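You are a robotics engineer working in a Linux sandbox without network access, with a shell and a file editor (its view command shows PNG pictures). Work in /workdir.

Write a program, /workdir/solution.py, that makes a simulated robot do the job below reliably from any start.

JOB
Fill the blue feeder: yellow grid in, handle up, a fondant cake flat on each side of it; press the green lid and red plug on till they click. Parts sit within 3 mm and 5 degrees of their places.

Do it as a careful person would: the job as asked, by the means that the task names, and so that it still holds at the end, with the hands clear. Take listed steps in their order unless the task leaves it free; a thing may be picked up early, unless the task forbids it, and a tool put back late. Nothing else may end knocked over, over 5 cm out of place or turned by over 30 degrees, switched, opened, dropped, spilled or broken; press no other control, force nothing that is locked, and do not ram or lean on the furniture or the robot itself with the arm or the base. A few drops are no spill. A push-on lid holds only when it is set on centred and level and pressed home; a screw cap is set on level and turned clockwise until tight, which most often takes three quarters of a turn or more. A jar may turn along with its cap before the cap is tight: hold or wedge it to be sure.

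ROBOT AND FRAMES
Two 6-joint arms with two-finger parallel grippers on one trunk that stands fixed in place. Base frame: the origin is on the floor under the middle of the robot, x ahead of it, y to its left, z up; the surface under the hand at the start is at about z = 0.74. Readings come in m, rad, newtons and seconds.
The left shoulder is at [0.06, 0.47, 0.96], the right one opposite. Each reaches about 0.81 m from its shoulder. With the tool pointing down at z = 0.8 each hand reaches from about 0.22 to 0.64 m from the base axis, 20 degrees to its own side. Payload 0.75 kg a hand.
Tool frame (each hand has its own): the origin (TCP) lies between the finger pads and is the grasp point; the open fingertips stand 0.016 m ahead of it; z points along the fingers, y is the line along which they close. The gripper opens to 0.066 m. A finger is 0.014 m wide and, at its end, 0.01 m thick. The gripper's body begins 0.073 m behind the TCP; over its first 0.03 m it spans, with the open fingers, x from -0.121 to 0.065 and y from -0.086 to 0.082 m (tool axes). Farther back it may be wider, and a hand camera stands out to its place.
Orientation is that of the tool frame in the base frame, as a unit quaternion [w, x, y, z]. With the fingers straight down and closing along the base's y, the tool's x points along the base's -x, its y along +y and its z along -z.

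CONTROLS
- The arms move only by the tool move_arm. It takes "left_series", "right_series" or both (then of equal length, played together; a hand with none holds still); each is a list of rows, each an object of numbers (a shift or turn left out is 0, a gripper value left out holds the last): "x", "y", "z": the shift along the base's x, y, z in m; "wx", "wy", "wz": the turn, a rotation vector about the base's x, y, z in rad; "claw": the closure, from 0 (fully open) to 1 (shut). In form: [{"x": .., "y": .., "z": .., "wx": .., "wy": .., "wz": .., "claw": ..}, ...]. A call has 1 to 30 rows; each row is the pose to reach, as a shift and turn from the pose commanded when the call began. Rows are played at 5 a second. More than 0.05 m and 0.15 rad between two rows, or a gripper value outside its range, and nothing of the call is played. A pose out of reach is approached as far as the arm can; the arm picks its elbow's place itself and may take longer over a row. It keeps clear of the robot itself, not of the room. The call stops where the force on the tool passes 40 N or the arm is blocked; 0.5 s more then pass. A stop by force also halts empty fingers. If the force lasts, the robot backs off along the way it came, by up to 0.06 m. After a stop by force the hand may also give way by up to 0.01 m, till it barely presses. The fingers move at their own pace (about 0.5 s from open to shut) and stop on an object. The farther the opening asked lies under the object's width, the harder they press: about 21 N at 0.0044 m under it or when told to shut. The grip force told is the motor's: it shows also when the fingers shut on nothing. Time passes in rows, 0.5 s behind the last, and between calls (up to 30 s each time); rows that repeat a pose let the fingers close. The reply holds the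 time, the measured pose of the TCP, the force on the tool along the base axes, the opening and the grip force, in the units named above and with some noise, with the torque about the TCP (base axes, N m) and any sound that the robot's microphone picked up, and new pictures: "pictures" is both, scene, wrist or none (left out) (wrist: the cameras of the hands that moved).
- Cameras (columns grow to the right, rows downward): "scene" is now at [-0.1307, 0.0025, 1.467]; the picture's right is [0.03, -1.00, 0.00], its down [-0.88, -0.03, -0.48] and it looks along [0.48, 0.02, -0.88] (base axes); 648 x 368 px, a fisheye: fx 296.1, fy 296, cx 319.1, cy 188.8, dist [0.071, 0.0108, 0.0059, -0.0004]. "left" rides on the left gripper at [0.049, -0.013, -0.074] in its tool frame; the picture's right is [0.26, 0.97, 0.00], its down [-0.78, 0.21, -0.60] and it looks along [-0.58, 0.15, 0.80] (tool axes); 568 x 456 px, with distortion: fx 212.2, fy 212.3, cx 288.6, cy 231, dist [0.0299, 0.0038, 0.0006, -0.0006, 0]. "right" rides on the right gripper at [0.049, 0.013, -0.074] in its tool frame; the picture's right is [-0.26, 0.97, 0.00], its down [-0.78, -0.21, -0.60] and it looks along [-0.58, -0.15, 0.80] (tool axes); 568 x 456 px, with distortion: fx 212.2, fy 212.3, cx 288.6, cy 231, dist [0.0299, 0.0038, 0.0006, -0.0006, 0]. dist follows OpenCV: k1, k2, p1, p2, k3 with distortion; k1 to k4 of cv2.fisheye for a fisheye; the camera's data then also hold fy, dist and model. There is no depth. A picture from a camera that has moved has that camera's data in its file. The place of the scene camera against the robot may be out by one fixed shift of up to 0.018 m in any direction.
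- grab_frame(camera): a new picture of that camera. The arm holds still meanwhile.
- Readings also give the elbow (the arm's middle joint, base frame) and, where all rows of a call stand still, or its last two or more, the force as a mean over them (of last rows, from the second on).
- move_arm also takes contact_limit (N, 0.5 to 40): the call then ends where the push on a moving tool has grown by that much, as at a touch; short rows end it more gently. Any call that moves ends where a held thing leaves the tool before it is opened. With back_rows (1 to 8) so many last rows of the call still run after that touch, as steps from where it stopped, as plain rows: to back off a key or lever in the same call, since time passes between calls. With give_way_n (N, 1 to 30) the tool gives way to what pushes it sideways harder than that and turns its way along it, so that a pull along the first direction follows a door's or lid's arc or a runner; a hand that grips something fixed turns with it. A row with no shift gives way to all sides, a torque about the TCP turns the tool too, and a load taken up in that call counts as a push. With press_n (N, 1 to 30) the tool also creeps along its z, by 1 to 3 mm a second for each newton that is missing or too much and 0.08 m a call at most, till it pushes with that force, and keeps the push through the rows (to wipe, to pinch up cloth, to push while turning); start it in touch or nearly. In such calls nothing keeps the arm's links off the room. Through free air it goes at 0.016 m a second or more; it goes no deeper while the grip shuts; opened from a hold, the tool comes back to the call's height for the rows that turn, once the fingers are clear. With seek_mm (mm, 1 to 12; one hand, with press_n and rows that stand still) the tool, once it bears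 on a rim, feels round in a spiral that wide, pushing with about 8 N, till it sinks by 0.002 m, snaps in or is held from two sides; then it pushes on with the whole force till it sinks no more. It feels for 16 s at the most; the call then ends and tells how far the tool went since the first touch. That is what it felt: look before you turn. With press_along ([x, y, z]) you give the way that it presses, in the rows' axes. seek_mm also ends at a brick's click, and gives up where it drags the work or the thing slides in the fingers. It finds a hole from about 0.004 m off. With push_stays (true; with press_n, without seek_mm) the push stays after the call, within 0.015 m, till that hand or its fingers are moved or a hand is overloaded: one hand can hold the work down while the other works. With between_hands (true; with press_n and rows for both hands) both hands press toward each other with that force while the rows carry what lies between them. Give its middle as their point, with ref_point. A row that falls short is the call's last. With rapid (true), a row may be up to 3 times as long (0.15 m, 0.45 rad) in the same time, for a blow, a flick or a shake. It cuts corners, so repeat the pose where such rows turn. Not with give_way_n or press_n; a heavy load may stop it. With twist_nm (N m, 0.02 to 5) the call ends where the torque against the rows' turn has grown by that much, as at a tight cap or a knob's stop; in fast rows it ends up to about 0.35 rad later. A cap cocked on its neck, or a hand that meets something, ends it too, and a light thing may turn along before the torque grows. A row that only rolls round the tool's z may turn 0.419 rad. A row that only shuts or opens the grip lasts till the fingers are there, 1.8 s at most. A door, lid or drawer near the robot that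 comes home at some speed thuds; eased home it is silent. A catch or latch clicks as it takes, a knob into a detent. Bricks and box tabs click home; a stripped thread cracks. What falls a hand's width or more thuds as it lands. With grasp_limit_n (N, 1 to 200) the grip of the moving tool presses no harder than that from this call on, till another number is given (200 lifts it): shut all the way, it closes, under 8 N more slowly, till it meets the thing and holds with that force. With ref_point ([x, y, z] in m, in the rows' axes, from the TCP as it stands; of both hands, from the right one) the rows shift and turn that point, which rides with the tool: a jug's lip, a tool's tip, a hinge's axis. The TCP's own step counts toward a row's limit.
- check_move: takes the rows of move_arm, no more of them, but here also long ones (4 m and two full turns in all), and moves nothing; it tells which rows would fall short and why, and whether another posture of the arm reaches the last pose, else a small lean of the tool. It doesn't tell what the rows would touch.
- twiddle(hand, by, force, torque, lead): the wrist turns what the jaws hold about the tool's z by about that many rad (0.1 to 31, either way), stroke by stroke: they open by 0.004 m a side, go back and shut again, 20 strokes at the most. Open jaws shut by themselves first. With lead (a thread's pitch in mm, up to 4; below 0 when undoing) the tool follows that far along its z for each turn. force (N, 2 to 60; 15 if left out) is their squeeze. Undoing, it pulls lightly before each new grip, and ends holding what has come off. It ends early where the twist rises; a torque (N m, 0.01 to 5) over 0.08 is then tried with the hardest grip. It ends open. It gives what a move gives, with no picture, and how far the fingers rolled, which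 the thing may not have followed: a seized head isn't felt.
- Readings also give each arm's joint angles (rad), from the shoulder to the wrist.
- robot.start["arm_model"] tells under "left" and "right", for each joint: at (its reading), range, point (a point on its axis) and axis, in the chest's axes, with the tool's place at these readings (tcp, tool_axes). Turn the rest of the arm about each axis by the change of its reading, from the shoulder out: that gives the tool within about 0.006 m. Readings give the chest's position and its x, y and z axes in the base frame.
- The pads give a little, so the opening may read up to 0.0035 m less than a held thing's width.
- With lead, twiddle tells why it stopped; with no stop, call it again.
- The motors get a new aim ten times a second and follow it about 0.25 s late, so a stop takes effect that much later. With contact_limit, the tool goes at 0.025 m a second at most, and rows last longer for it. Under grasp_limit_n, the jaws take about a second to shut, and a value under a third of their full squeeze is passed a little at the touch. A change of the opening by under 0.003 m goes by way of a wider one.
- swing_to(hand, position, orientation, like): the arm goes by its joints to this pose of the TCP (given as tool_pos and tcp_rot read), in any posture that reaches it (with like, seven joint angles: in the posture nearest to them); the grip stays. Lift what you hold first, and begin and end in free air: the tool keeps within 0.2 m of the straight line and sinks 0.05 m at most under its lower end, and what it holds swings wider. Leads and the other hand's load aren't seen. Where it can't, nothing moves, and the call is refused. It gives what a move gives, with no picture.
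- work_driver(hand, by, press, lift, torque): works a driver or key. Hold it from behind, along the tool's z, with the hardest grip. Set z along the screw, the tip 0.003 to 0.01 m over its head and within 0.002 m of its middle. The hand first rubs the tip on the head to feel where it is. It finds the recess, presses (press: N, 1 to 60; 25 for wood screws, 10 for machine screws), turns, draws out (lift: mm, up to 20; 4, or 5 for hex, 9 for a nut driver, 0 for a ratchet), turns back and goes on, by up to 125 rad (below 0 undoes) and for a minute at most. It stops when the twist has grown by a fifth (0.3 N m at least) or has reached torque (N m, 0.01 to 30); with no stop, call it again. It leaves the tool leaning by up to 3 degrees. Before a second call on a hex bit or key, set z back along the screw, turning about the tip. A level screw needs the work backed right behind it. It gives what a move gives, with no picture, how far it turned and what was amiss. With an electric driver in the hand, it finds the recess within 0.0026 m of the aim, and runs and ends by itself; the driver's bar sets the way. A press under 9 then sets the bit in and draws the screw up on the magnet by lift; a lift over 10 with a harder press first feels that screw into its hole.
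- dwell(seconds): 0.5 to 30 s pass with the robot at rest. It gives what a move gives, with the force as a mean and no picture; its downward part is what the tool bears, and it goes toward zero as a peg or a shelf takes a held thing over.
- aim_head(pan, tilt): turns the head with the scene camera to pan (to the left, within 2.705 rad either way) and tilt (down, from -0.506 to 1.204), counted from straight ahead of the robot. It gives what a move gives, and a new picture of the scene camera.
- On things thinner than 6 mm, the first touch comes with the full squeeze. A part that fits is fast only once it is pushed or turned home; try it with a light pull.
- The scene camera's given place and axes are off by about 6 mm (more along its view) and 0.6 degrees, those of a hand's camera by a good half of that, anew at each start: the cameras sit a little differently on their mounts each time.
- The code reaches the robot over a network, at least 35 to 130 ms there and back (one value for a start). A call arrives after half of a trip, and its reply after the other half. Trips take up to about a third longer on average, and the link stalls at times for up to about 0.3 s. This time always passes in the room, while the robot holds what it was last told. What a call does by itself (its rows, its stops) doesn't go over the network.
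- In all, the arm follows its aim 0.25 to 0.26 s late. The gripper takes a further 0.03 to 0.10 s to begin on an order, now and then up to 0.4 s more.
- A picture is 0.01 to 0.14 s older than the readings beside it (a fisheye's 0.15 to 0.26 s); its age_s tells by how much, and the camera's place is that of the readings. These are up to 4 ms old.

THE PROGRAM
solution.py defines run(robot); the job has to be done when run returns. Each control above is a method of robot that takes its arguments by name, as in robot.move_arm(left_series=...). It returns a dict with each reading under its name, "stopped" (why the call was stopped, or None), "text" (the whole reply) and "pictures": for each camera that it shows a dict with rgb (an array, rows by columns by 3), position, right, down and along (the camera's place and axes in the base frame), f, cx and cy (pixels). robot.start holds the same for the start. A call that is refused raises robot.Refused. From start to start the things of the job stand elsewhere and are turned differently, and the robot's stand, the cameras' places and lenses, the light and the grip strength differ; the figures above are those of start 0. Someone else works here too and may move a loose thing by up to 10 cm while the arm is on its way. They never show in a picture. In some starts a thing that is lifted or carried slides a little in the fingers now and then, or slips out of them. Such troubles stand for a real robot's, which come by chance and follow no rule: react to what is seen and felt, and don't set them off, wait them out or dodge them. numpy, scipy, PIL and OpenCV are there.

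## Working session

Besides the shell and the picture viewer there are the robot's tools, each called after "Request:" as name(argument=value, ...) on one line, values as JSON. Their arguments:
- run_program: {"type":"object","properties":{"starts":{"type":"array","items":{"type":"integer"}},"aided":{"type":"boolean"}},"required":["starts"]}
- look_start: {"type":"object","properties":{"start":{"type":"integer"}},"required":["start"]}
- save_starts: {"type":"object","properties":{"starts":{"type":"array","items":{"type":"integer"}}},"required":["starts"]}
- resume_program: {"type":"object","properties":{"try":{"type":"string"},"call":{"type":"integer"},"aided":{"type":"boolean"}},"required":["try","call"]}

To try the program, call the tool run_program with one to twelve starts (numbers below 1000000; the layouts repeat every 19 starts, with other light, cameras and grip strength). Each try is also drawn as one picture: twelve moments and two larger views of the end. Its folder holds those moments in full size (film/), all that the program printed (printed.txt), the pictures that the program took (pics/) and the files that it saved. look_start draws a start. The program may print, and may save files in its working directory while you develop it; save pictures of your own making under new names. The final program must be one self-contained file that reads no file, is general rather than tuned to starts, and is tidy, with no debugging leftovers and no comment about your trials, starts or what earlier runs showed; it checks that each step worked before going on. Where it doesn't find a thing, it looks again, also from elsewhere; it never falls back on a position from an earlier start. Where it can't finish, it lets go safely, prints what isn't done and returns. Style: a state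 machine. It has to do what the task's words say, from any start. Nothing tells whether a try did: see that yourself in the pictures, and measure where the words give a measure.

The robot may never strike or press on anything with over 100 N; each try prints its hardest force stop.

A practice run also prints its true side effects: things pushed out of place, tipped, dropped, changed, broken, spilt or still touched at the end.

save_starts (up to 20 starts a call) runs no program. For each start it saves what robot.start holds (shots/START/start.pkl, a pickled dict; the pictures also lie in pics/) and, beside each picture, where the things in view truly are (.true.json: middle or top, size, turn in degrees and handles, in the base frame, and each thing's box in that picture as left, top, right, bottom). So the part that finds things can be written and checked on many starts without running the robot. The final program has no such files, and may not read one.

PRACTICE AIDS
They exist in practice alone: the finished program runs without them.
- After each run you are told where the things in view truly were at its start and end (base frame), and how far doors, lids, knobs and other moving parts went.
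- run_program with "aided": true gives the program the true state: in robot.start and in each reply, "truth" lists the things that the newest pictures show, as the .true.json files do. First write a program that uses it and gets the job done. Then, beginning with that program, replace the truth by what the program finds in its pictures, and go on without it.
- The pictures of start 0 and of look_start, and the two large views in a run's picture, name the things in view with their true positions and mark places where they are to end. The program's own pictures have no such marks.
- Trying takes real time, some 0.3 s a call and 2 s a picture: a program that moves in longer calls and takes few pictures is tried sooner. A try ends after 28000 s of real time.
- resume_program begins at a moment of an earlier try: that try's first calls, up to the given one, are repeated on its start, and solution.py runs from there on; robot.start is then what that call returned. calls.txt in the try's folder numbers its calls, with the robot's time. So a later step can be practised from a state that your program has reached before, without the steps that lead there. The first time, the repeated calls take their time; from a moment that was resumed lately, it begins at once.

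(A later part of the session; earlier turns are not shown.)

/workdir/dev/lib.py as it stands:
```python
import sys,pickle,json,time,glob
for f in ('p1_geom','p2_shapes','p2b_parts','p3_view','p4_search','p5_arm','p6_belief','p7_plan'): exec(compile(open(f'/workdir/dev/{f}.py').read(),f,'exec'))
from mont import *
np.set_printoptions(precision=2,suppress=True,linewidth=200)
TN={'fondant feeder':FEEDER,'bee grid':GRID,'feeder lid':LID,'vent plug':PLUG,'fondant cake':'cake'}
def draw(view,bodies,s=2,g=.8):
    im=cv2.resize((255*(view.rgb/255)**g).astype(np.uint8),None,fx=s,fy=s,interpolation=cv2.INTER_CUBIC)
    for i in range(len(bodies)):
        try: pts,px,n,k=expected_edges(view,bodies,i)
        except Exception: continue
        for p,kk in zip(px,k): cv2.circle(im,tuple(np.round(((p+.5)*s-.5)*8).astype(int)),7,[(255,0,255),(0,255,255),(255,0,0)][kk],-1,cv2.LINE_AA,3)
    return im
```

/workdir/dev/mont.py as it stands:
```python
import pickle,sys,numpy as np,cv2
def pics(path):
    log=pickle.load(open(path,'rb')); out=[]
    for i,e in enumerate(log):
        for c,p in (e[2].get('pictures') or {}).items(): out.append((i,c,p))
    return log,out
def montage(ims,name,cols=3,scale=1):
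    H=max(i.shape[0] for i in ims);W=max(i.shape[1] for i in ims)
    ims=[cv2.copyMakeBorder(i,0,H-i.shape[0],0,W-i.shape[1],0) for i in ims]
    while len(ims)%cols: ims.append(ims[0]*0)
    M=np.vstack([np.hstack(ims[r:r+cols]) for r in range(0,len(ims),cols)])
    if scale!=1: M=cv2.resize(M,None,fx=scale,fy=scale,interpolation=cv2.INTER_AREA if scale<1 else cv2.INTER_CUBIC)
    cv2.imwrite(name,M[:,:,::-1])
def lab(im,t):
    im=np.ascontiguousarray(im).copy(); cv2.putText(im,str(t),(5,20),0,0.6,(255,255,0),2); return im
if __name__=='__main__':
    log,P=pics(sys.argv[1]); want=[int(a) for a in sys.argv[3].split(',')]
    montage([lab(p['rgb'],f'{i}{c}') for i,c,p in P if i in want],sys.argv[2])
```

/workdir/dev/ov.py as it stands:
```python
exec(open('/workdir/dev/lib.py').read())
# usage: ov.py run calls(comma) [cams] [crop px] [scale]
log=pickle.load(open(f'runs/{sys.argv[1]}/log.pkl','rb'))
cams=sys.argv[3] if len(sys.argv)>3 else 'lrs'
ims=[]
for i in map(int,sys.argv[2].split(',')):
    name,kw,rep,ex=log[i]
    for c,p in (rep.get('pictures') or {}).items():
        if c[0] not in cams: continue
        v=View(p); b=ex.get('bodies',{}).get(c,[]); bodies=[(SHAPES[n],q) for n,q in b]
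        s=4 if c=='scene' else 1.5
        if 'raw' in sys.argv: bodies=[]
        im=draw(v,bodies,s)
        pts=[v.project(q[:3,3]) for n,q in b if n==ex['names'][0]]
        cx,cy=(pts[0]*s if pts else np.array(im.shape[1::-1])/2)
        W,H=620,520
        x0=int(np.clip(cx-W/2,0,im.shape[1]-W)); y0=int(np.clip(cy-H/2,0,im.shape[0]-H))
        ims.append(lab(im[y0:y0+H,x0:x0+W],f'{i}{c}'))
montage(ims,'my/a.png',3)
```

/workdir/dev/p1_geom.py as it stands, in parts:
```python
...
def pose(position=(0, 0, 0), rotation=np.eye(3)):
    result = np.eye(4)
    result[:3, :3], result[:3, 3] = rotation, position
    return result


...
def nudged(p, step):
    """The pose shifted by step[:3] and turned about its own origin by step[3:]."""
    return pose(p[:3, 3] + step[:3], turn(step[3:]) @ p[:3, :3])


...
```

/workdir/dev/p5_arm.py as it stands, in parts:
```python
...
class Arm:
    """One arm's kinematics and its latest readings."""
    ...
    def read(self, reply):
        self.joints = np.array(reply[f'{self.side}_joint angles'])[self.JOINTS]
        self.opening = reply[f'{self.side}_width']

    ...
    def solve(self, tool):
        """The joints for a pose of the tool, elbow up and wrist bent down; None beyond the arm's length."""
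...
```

View /workdir/my/a.png

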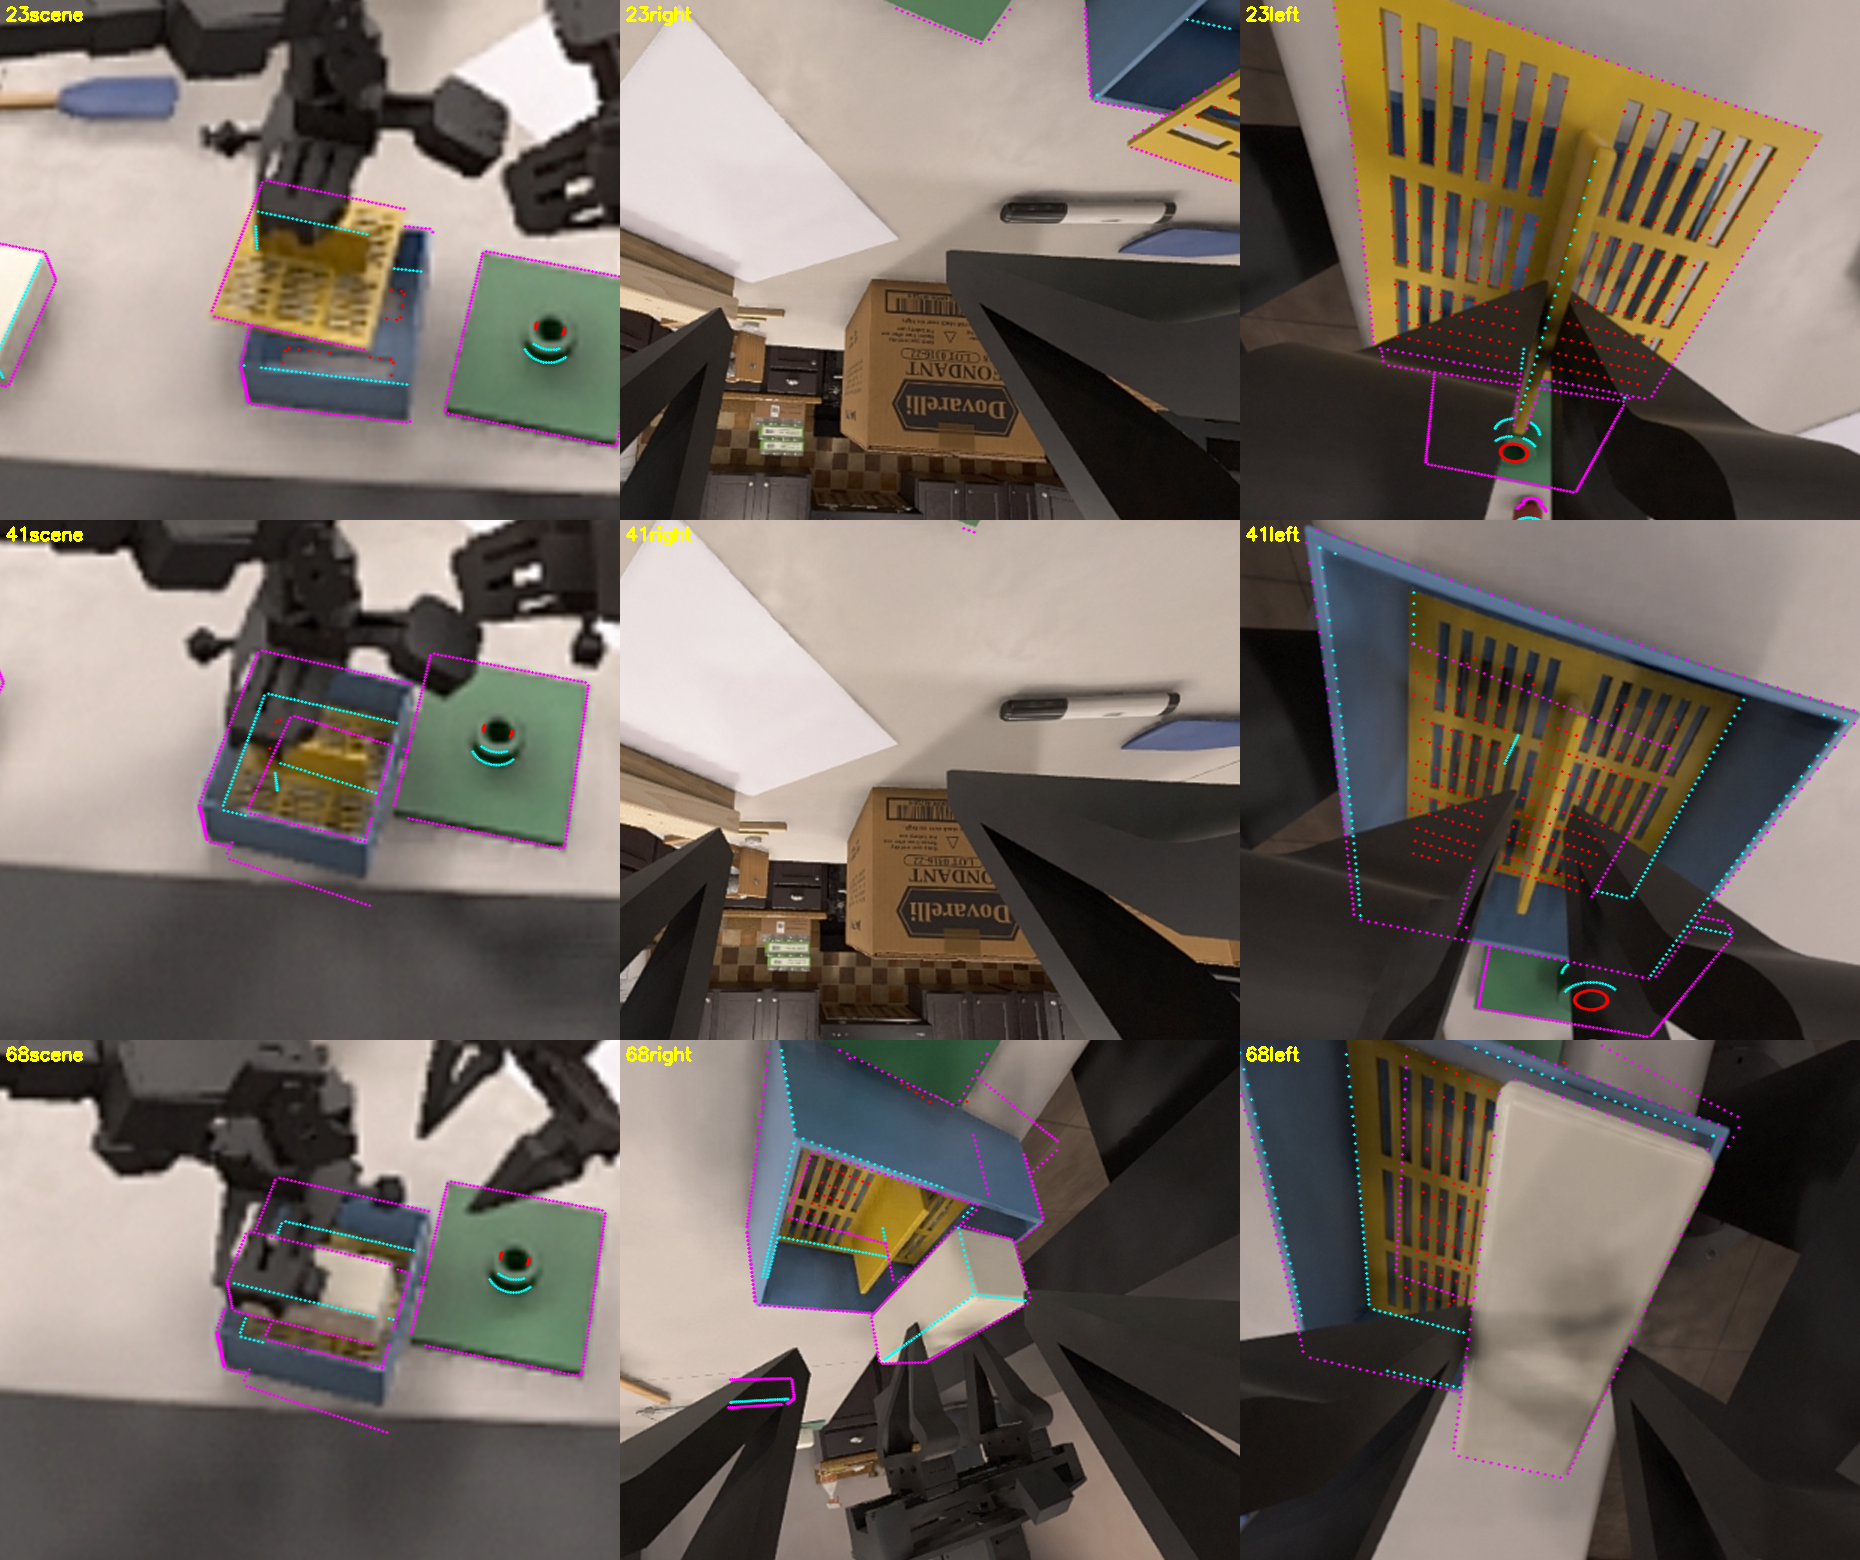

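```bash
cd /workdir; python3 dev/ov.py 005_start0 75,110,113,119 lr raw
cat > dev/jt.py <<'E'
exec(open('/workdir/dev/lib.py').read())
def series(run,side):
    log=pickle.load(open(f'runs/{run}/log.pkl','rb')); s=log[0][2]; arm=Arm(side,s)
    def rd(rep):
        q=rep[side+'_tcp_rot']; return pose(rep[side+'_tool_pos'],Rotation.from_quat([*q[1:],q[0]]).as_matrix())
    C=rd(s); out=[]
    for i,(name,kw,rep,ex) in enumerate(log[1:],1):
        if side+'_joint angles' not in rep: continue
        rows=kw.get(side+'_series') or []; cs=[]
        for r in rows: cs.append(arm.solve(nudged(C,np.array([r.get(k,0) for k in('x','y','z','wx','wy','wz')]))))
        if rows: C=nudged(C,np.array([rows[-1].get(k,0) for k in('x','y','z','wx','wy','wz')]))
        if rep['stopped'] or 'press_n' in kw: C=rd(rep)
        arm.read(rep); out.append((i,cs,arm.solve(C),arm.joints.copy(),rep))
    return out
if __name__=='__main__':
    a,b=map(int,sys.argv[3].split('-')); prev=None
    np.set_printoptions(precision=1,formatter={'float':'{:6.1f}'.format})
    for i,cs,qc,q,rep in series(sys.argv[1],sys.argv[2]):
        if a<=i<=b and prev is not None:
            cs=np.array(cs) if len(cs) else qc[None]
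            ext=np.where(np.abs(cs-qc).argmax(0)>=0,(cs-qc)[np.abs(cs-qc).argmax(0),range(6)],0)
            print(i,'n%2d'%len(cs),'dcmd',(qc-prev[0])*1e3,'far',ext*1e3,'dq',(q-prev[1])*1e3,'lag',(qc-q)*1e3)
        prev=qc,q
E
python3 dev/jt.py 005_start0 right 119-147; python3 dev/jt.py 005_start0 right 159-190
```

```text
119 n 1 dcmd [   0.0    0.0    0.0    0.0    0.0    0.0] far [   0.0    0.0    0.0    0.0    0.0    0.0] dq [   0.0   -2.0    0.0    0.0    0.0    0.0] lag [   6.7  -23.7   30.0  -31.3  -36.4   13.6]
120 n 7 dcmd [   1.9   95.1   16.3   -4.5 -109.7   40.6] far [  -1.6  -74.3  -13.0    3.8   89.2  -33.9] dq [   0.0   67.0   21.0    0.0 -105.0   35.0] lag [   8.5    4.5   25.3  -35.7  -41.1   19.2]
121 n 1 dcmd [   0.0    0.0    0.0    0.0    0.0    0.0] far [   0.0    0.0    0.0    0.0    0.0    0.0] dq [   0.0    0.0    0.0    0.0    0.0    0.0] lag [   8.5    4.5   25.3  -35.7  -41.1   19.2]
122 n 6 dcmd [   1.5    6.2    3.2   -2.7  -12.3    3.3] far [  -8.9  -48.2   -3.7    3.5   31.6   -4.1] dq [   3.0    2.0   12.0   -5.0  -21.0   10.0] lag [   7.1    8.7   16.5  -33.4  -32.4   12.5]
123 n 5 dcmd [  -7.6   38.3  -22.7    0.5  -29.6  -10.0] far [   5.0  -25.5   15.1   -0.4   19.7    6.7] dq [  -3.0   38.0  -12.0   -2.0  -28.0   -7.0] lag [   2.5    8.9    5.9  -30.9  -34.0    9.5]
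124 n 1 dcmd [   0.0    0.0    0.0    0.0    0.0    0.0] far [   0.0    0.0    0.0    0.0    0.0    0.0] dq [   0.0    0.0    0.0    2.0    0.0    0.0] lag [   2.5    8.9    5.9  -32.9  -34.0    9.5]
125 n 8 dcmd [   3.1    0.0   26.6    1.2   -3.4   12.6] far [   8.9  -49.8  -26.6   11.5   29.9  -13.5] dq [   3.0   -4.0   17.0    0.0   -8.0    5.0] lag [   2.6   13.0   15.5  -31.7  -29.4   17.1]
126 n 1 dcmd [   0.0    0.0    0.0    0.0    0.0    0.0] far [   0.0    0.0    0.0    0.0    0.0    0.0] dq [   0.0    2.0    0.0   -2.0    2.0    6.0] lag [   2.6   11.0   15.5  -29.7  -31.4   11.1]
127 n 7 dcmd [  -0.1  -88.2  -25.8   12.2   75.1  -17.9] far [   0.1   68.0   18.9   -8.8  -60.9   13.5] dq [  -3.0  -50.0  -21.0    9.0   71.0   -9.0] lag [   5.5  -27.2   10.7  -26.5  -27.3    2.2]
128 n 1 dcmd [   0.0    0.0    0.0    0.0    0.0    0.0] far [   0.0    0.0    0.0    0.0    0.0    0.0] dq [   0.0   -2.0    0.0    0.0    0.0    0.0] lag [   5.5  -25.2   10.7  -26.5  -27.3    2.2]
129 n28 dcmd [  46.6  -19.4 -143.1   63.9   24.2 1195.2] far [ -46.5  -85.7  143.8  -64.9  -35.6 -1195.0] dq [  52.0  -56.0 -127.0   40.0   -3.0 1199.0] lag [   0.1   11.4   -5.4   -2.6   -0.1   -1.6]
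130 n28 dcmd [  28.7   86.3 -133.7  127.9   -2.3 1348.3] far [ -27.5  -84.7  127.7 -124.0   13.9 -1299.7] dq [  38.0   99.0 -152.0   96.0   17.0 1375.0] lag [  -9.2   -1.3   12.9   29.3  -19.4  -28.2]
131 n16 dcmd [  14.7   26.4  -29.4   59.6  -38.3  624.5] far [ -13.7  -26.5   26.4  -54.8   36.2 -576.6] dq [  20.0   42.0  -60.0   49.0   -5.0  637.0] lag [ -14.4  -16.9   43.5   39.9  -52.7  -40.7]
132 n 1 dcmd [   0.0    0.0    0.0    0.0    0.0    0.0] far [   0.0    0.0    0.0    0.0    0.0    0.0] dq [   0.0    2.0   -1.0    2.0   -2.0    0.0] lag [ -14.4  -18.9   44.5   37.9  -50.7  -40.7]
133 n 1 dcmd [   0.0    0.0    0.0    0.0    0.0    0.0] far [   0.0    0.0    0.0    0.0    0.0    0.0] dq [   0.0    0.0    0.0    0.0    0.0    0.0] lag [ -14.4  -18.9   44.5   37.9  -50.7  -40.7]
134 n 1 dcmd [   0.0    0.0    0.0    0.0    0.0    0.0] far [   0.0    0.0    0.0    0.0    0.0    0.0] dq [   0.0    0.0    0.0    0.0    0.0    0.0] lag [ -14.4  -18.9   44.5   37.9  -50.7  -40.7]
135 n 5 dcmd [ -14.6  -34.7   88.3   20.1 -107.0  -82.0] far [   9.7   23.2  -59.0  -13.5   71.4   54.8] dq [ -11.0  -10.0   83.0   16.0 -106.0  -73.0] lag [ -18.0  -43.6   49.7   41.9  -51.7  -49.7]
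136 n 1 dcmd [   0.0    0.0    0.0    0.0    0.0    0.0] far [   0.0    0.0    0.0    0.0    0.0    0.0] dq [   0.0    0.0    0.0    0.0    0.0    0.0] lag [ -18.0  -43.6   49.7   41.9  -51.7  -49.7]
137 n 7 dcmd [   4.4   36.8   -3.2   -1.2  -11.1    7.9] far [   9.0  -44.0  -27.2  -11.7   32.7   12.6] dq [   4.0    1.0    9.0   -4.0  -16.0    9.0] lag [ -17.7   -7.8   37.5   44.8  -46.8  -50.8]
138 n 1 dcmd [   0.0    0.0    0.0    0.0    0.0    0.0] far [   0.0    0.0    0.0    0.0    0.0    0.0] dq [   0.0    4.0    0.0    2.0    2.0    0.0] lag [ -17.7  -11.8   37.5   42.8  -48.8  -50.8]
139 n 8 dcmd [   0.7    1.4  -13.8    1.9    3.1    0.2] far [   8.9  -42.8  -29.0  -11.7   33.2   12.6] dq [  -2.0   -4.0  -17.0    5.0   -4.0    0.0] lag [ -15.0   -6.4   40.7   39.6  -41.8  -50.5]
140 n 1 dcmd [   0.0    0.0    0.0    0.0    0.0    0.0] far [   0.0    0.0    0.0    0.0    0.0    0.0] dq [   0.0    0.0    2.0   -2.0    0.0    0.0] lag [ -15.0   -6.4   38.7   41.6  -41.8  -50.5]
141 n 8 dcmd [   1.3    2.5    5.4   -2.0    3.8   -1.5] far [   9.0  -43.7  -27.7  -11.7   32.8   12.5] dq [   5.0    6.0    0.0   -5.0    9.0   -4.0] lag [ -18.6   -9.9   44.1   44.7  -47.0  -48.1]
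142 n 1 dcmd [   0.0    0.0    0.0    0.0    0.0    0.0] far [   0.0    0.0    0.0    0.0    0.0    0.0] dq [   0.0    1.0    0.0    0.0    0.0    0.0] lag [ -18.6  -10.9   44.1   44.7  -47.0  -48.1]
143 n 8 dcmd [  -2.4   -3.9    5.5    3.2   -6.8    2.4] far [   3.0  -43.5  -27.8   -3.7   32.9   12.7] dq [  -5.0  -10.0    8.0    7.0  -11.0    5.0] lag [ -16.1   -4.9   41.7   40.9  -42.8  -50.6]
144 n 1 dcmd [   0.0    0.0    0.0    0.0    0.0    0.0] far [   0.0    0.0    0.0    0.0    0.0    0.0] dq [   0.0    0.0    2.0    0.0    0.0    0.0] lag [ -16.1   -4.9   39.7   40.9  -42.8  -50.6]
145 n 8 dcmd [   1.7    4.4   -2.6   -3.9    3.2   -2.8] far [   8.9  -43.8  -27.5  -11.3   33.0    4.3] dq [   3.0    2.0    5.0   -3.0    2.0   -1.0] lag [ -17.4   -2.5   32.1   40.0  -41.6  -52.4]
146 n 5 dcmd [  -1.2   22.7    3.9    2.0  -30.3   -7.2] far [   0.8  -15.1   -2.6   -1.4   20.2    4.8] dq [  -1.0   21.0    0.0    5.0  -24.0   -7.0] lag [ -17.6   -0.8   36.0   37.0  -47.8  -52.6]
147 n 1 dcmd [   0.0    0.0    0.0    0.0    0.0    0.0] far [   0.0    0.0    0.0    0.0    0.0    0.0] dq [   0.0    0.0   -2.0   -2.0    0.0    0.0] lag [ -17.6   -0.8   38.0   39.0  -47.8  -52.6]
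159 n 1 dcmd [   0.0    0.0    0.0    0.0    0.0    0.0] far [   0.0    0.0    0.0    0.0    0.0    0.0] dq [   0.0    0.0    1.0    0.0    0.0    0.0] lag [   3.4  -72.9  -19.0    6.3   31.4   -0.3]
160 n 9 dcmd [  -1.9  116.8    1.0   -3.0  -95.5   19.2] far [   1.7  -98.0   15.7    2.7   84.5  -17.0] dq [   0.0  103.0   -3.0   -2.0  -82.0   21.0] lag [   1.6  -59.1  -15.0    5.3   17.8   -2.1]
161 n 1 dcmd [   0.0    0.0    0.0    0.0    0.0    0.0] far [   0.0    0.0    0.0    0.0    0.0    0.0] dq [   0.0    0.0    0.0    0.0    0.0    0.0] lag [   1.6  -59.1  -15.0    5.3   17.8   -2.1]
162 n 7 dcmd [  -1.1    5.7   27.8   -2.7  -22.6    1.7] far [   8.8  -44.4  -34.0    2.6   24.4   -2.8] dq [  -2.0    4.0   24.0   -7.0  -33.0    5.0] lag [   2.5  -57.4  -11.2    9.6   28.2   -5.4]
163 n 5 dcmd [   0.8   44.6  -27.6    0.3  -36.9    3.4] far [  -0.5  -29.7   18.4   -0.2   24.6   -2.2] dq [   0.0   45.0  -28.0    0.0  -30.0    0.0] lag [   3.3  -57.8  -10.8   10.0   21.3   -2.1]
164 n 1 dcmd [   0.0    0.0    0.0    0.0    0.0    0.0] far [   0.0    0.0    0.0    0.0    0.0    0.0] dq [   0.0    0.0    0.0    0.0    0.0    0.0] lag [   3.3  -57.8  -10.8   10.0   21.3   -2.1]
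165 n 6 dcmd [  -0.6    0.8   11.4    0.5   -1.2    1.9] far [   8.8  -50.1   14.4   10.7   37.5  -10.3] dq [   0.0   -2.0   18.0    5.0   -3.0    2.0] lag [   2.7  -55.0  -17.3    5.5   23.1   -2.1]
166 n 1 dcmd [   0.0    0.0    0.0    0.0    0.0    0.0] far [   0.0    0.0    0.0    0.0    0.0    0.0] dq [   0.0    4.0   -6.0   -5.0    1.0    5.0] lag [   2.7  -59.0  -11.3   10.5   22.1   -7.1]
167 n 7 dcmd [  -0.1  -90.2  -21.8   13.1   91.7  -16.6] far [   0.1   70.1   17.8   -9.6  -74.2   12.6] dq [   0.0  -75.0   -3.0   14.0   77.0  -15.0] lag [   2.5  -74.3  -30.1    9.6   36.8   -8.7]
168 n 1 dcmd [   0.0    0.0    0.0    0.0    0.0    0.0] far [   0.0    0.0    0.0    0.0    0.0    0.0] dq [   0.0    0.0   -2.0    0.0    0.0    0.0] lag [   2.5  -74.3  -28.1    9.6   36.8   -8.7]
169 n 1 dcmd [   0.0    0.0    0.0    0.0    0.0    0.0] far [   0.0    0.0    0.0    0.0    0.0    0.0] dq [  -2.0   -2.0   -1.0    0.0    2.0    0.0] lag [   4.5  -72.3  -27.1    9.6   34.8   -8.7]
170 n 1 dcmd [   0.0    0.0    0.0    0.0    0.0    0.0] far [   0.0    0.0    0.0    0.0    0.0    0.0] dq [   0.0   -2.0    0.0    0.0    0.0    0.0] lag [   4.5  -70.3  -27.1    9.6   34.8   -8.7]
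171 n28 dcmd [ 159.3  171.7 -447.0   88.4  141.5 -1283.9] far [-151.4 -195.2  445.1  -88.6 -155.1 1283.9] dq [ 168.0  143.0 -405.0   64.0  110.0 -1269.0] lag [  -4.2  -41.6  -69.1   34.0   66.3  -23.7]
172 n28 dcmd [ 175.9  263.6 -537.7   25.0  210.8 -1228.4] far [-172.7 -293.0  524.2  -23.5 -205.8 1203.7] dq [ 175.0  182.0 -423.0   44.0  126.0 -1250.0] lag [  -3.3   40.0 -183.8   15.0  151.1   -2.0]
173 n 1 dcmd [   0.0    0.0    0.0    0.0    0.0    0.0] far [   0.0    0.0    0.0    0.0    0.0    0.0] dq [   0.0    0.0    0.0    0.0    0.0    0.0] lag [  -3.3   40.0 -183.8   15.0  151.1   -2.0]
174 n 1 dcmd [   0.0    0.0    0.0    0.0    0.0    0.0] far [   0.0    0.0    0.0    0.0    0.0    0.0] dq [   0.0    2.0   -3.0   -2.0    1.0    0.0] lag [  -3.3   38.0 -180.8   17.0  150.1   -2.0]
175 n 1 dcmd [   0.0    0.0    0.0    0.0    0.0    0.0] far [   0.0    0.0    0.0    0.0    0.0    0.0] dq [  -4.0    1.0    0.0   -3.0    2.0  -16.0] lag [   0.7   37.0 -180.8   20.0  148.1   14.0]
176 n 1 dcmd [   0.0    0.0    0.0    0.0    0.0    0.0] far [   0.0    0.0    0.0    0.0    0.0    0.0] dq [   2.0    2.0    0.0    0.0    2.0  -22.0] lag [  -1.3   35.0 -180.8   20.0  146.1   36.0]
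177 n 1 dcmd [   0.0    0.0    0.0    0.0    0.0    0.0] far [   0.0    0.0    0.0    0.0    0.0    0.0] dq [   0.0    0.0    0.0    0.0    0.0    0.0] lag [  -1.3   35.0 -180.8   20.0  146.1   36.0]
178 n 6 dcmd [   8.6  -83.6  147.2  -25.8 -145.8   59.2] far [  -6.4   62.1 -109.2   19.2  108.8  -44.5] dq [  10.0  -37.0  108.0  -19.0 -126.0   76.0] lag [  -2.7  -11.6 -141.6   13.2  126.3   19.2]
179 n 1 dcmd [   0.0    0.0    0.0    0.0    0.0    0.0] far [   0.0    0.0    0.0    0.0    0.0    0.0] dq [   0.0    0.0    2.0    0.0    0.0    0.0] lag [  -2.7  -11.6 -143.6   13.2  126.3   19.2]
180 n 7 dcmd [   0.1   29.0    4.5   -4.3   -0.4  -16.0] far [  -8.9  -27.5  -58.1    4.7   45.9   -8.9] dq [   0.0   -1.0    8.0   -4.0  -12.0   -3.0] lag [  -2.6   18.4 -147.1   12.9  137.8    6.2]
181 n 1 dcmd [   0.0    0.0    0.0    0.0    0.0    0.0] far [   0.0    0.0    0.0    0.0    0.0    0.0] dq [   0.0    0.0    0.0    0.0    0.0    0.0] lag [  -2.6   18.4 -147.1   12.9  137.8    6.2]
182 n 8 dcmd [   1.3    7.6  -21.6   -4.0   18.2   -9.8] far [  -8.8  -24.3  -60.6    4.2   47.0   -8.9] dq [   2.0    0.0  -22.0   -9.0   23.0  -16.0] lag [  -3.3   26.0 -146.7   17.9  133.0   12.3]
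183 n 1 dcmd [   0.0    0.0    0.0    0.0    0.0    0.0] far [   0.0    0.0    0.0    0.0    0.0    0.0] dq [   0.0    0.0    0.0    0.0    0.0    0.0] lag [  -3.3   26.0 -146.7   17.9  133.0   12.3]
184 n 8 dcmd [   2.1   -0.2   15.6   -0.1  -13.3   11.2] far [  -3.0  -26.2  -57.1   10.5   45.5  -10.3] dq [   2.0    1.0   21.0    2.0  -23.0   23.0] lag [  -3.3   24.8 -152.1   15.8  142.8    0.5]
185 n 1 dcmd [   0.0    0.0    0.0    0.0    0.0    0.0] far [   0.0    0.0    0.0    0.0    0.0    0.0] dq [   0.0    0.0    0.0    0.0    0.0    0.0] lag [  -3.3   24.8 -152.1   15.8  142.8    0.5]
186 n 8 dcmd [   0.6    3.8  -13.9   -3.2   13.3  -10.7] far [  -8.8  -24.9  -59.4    3.3   46.5   -9.0] dq [  -4.0    6.0  -28.0   -5.0   26.0  -23.0] lag [   1.3   22.6 -138.0   17.6  130.1   12.8]
187 n 1 dcmd [   0.0    0.0    0.0    0.0    0.0    0.0] far [   0.0    0.0    0.0    0.0    0.0    0.0] dq [   0.0    0.0    0.0    0.0   -2.0    0.0] lag [   1.3   22.6 -138.0   17.6  132.1   12.8]
188 n 8 dcmd [   3.9   -9.7   28.1    0.3  -21.5   11.8] far [  -3.9  -28.8  -45.0   10.3   43.6  -11.0] dq [   6.0    0.0   29.0    3.0  -24.0   26.0] lag [  -0.7   13.0 -138.9   14.9  134.6   -1.4]
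189 n 5 dcmd [  -7.9    7.4   15.3   -2.8  -30.0  -21.4] far [   5.3   -4.9  -10.2    1.9   20.0   14.3] dq [  -2.0    5.0    6.0   -1.0  -23.0   -8.0] lag [  -6.6   15.3 -129.6   13.1  127.5  -14.8]
190 n 1 dcmd [   0.0    0.0    0.0    0.0    0.0    0.0] far [   0.0    0.0    0.0    0.0    0.0    0.0] dq [   0.0    0.0    0.0    0.0    0.0    0.0] lag [  -6.6   15.3 -129.6   13.1  127.5  -14.8]
```

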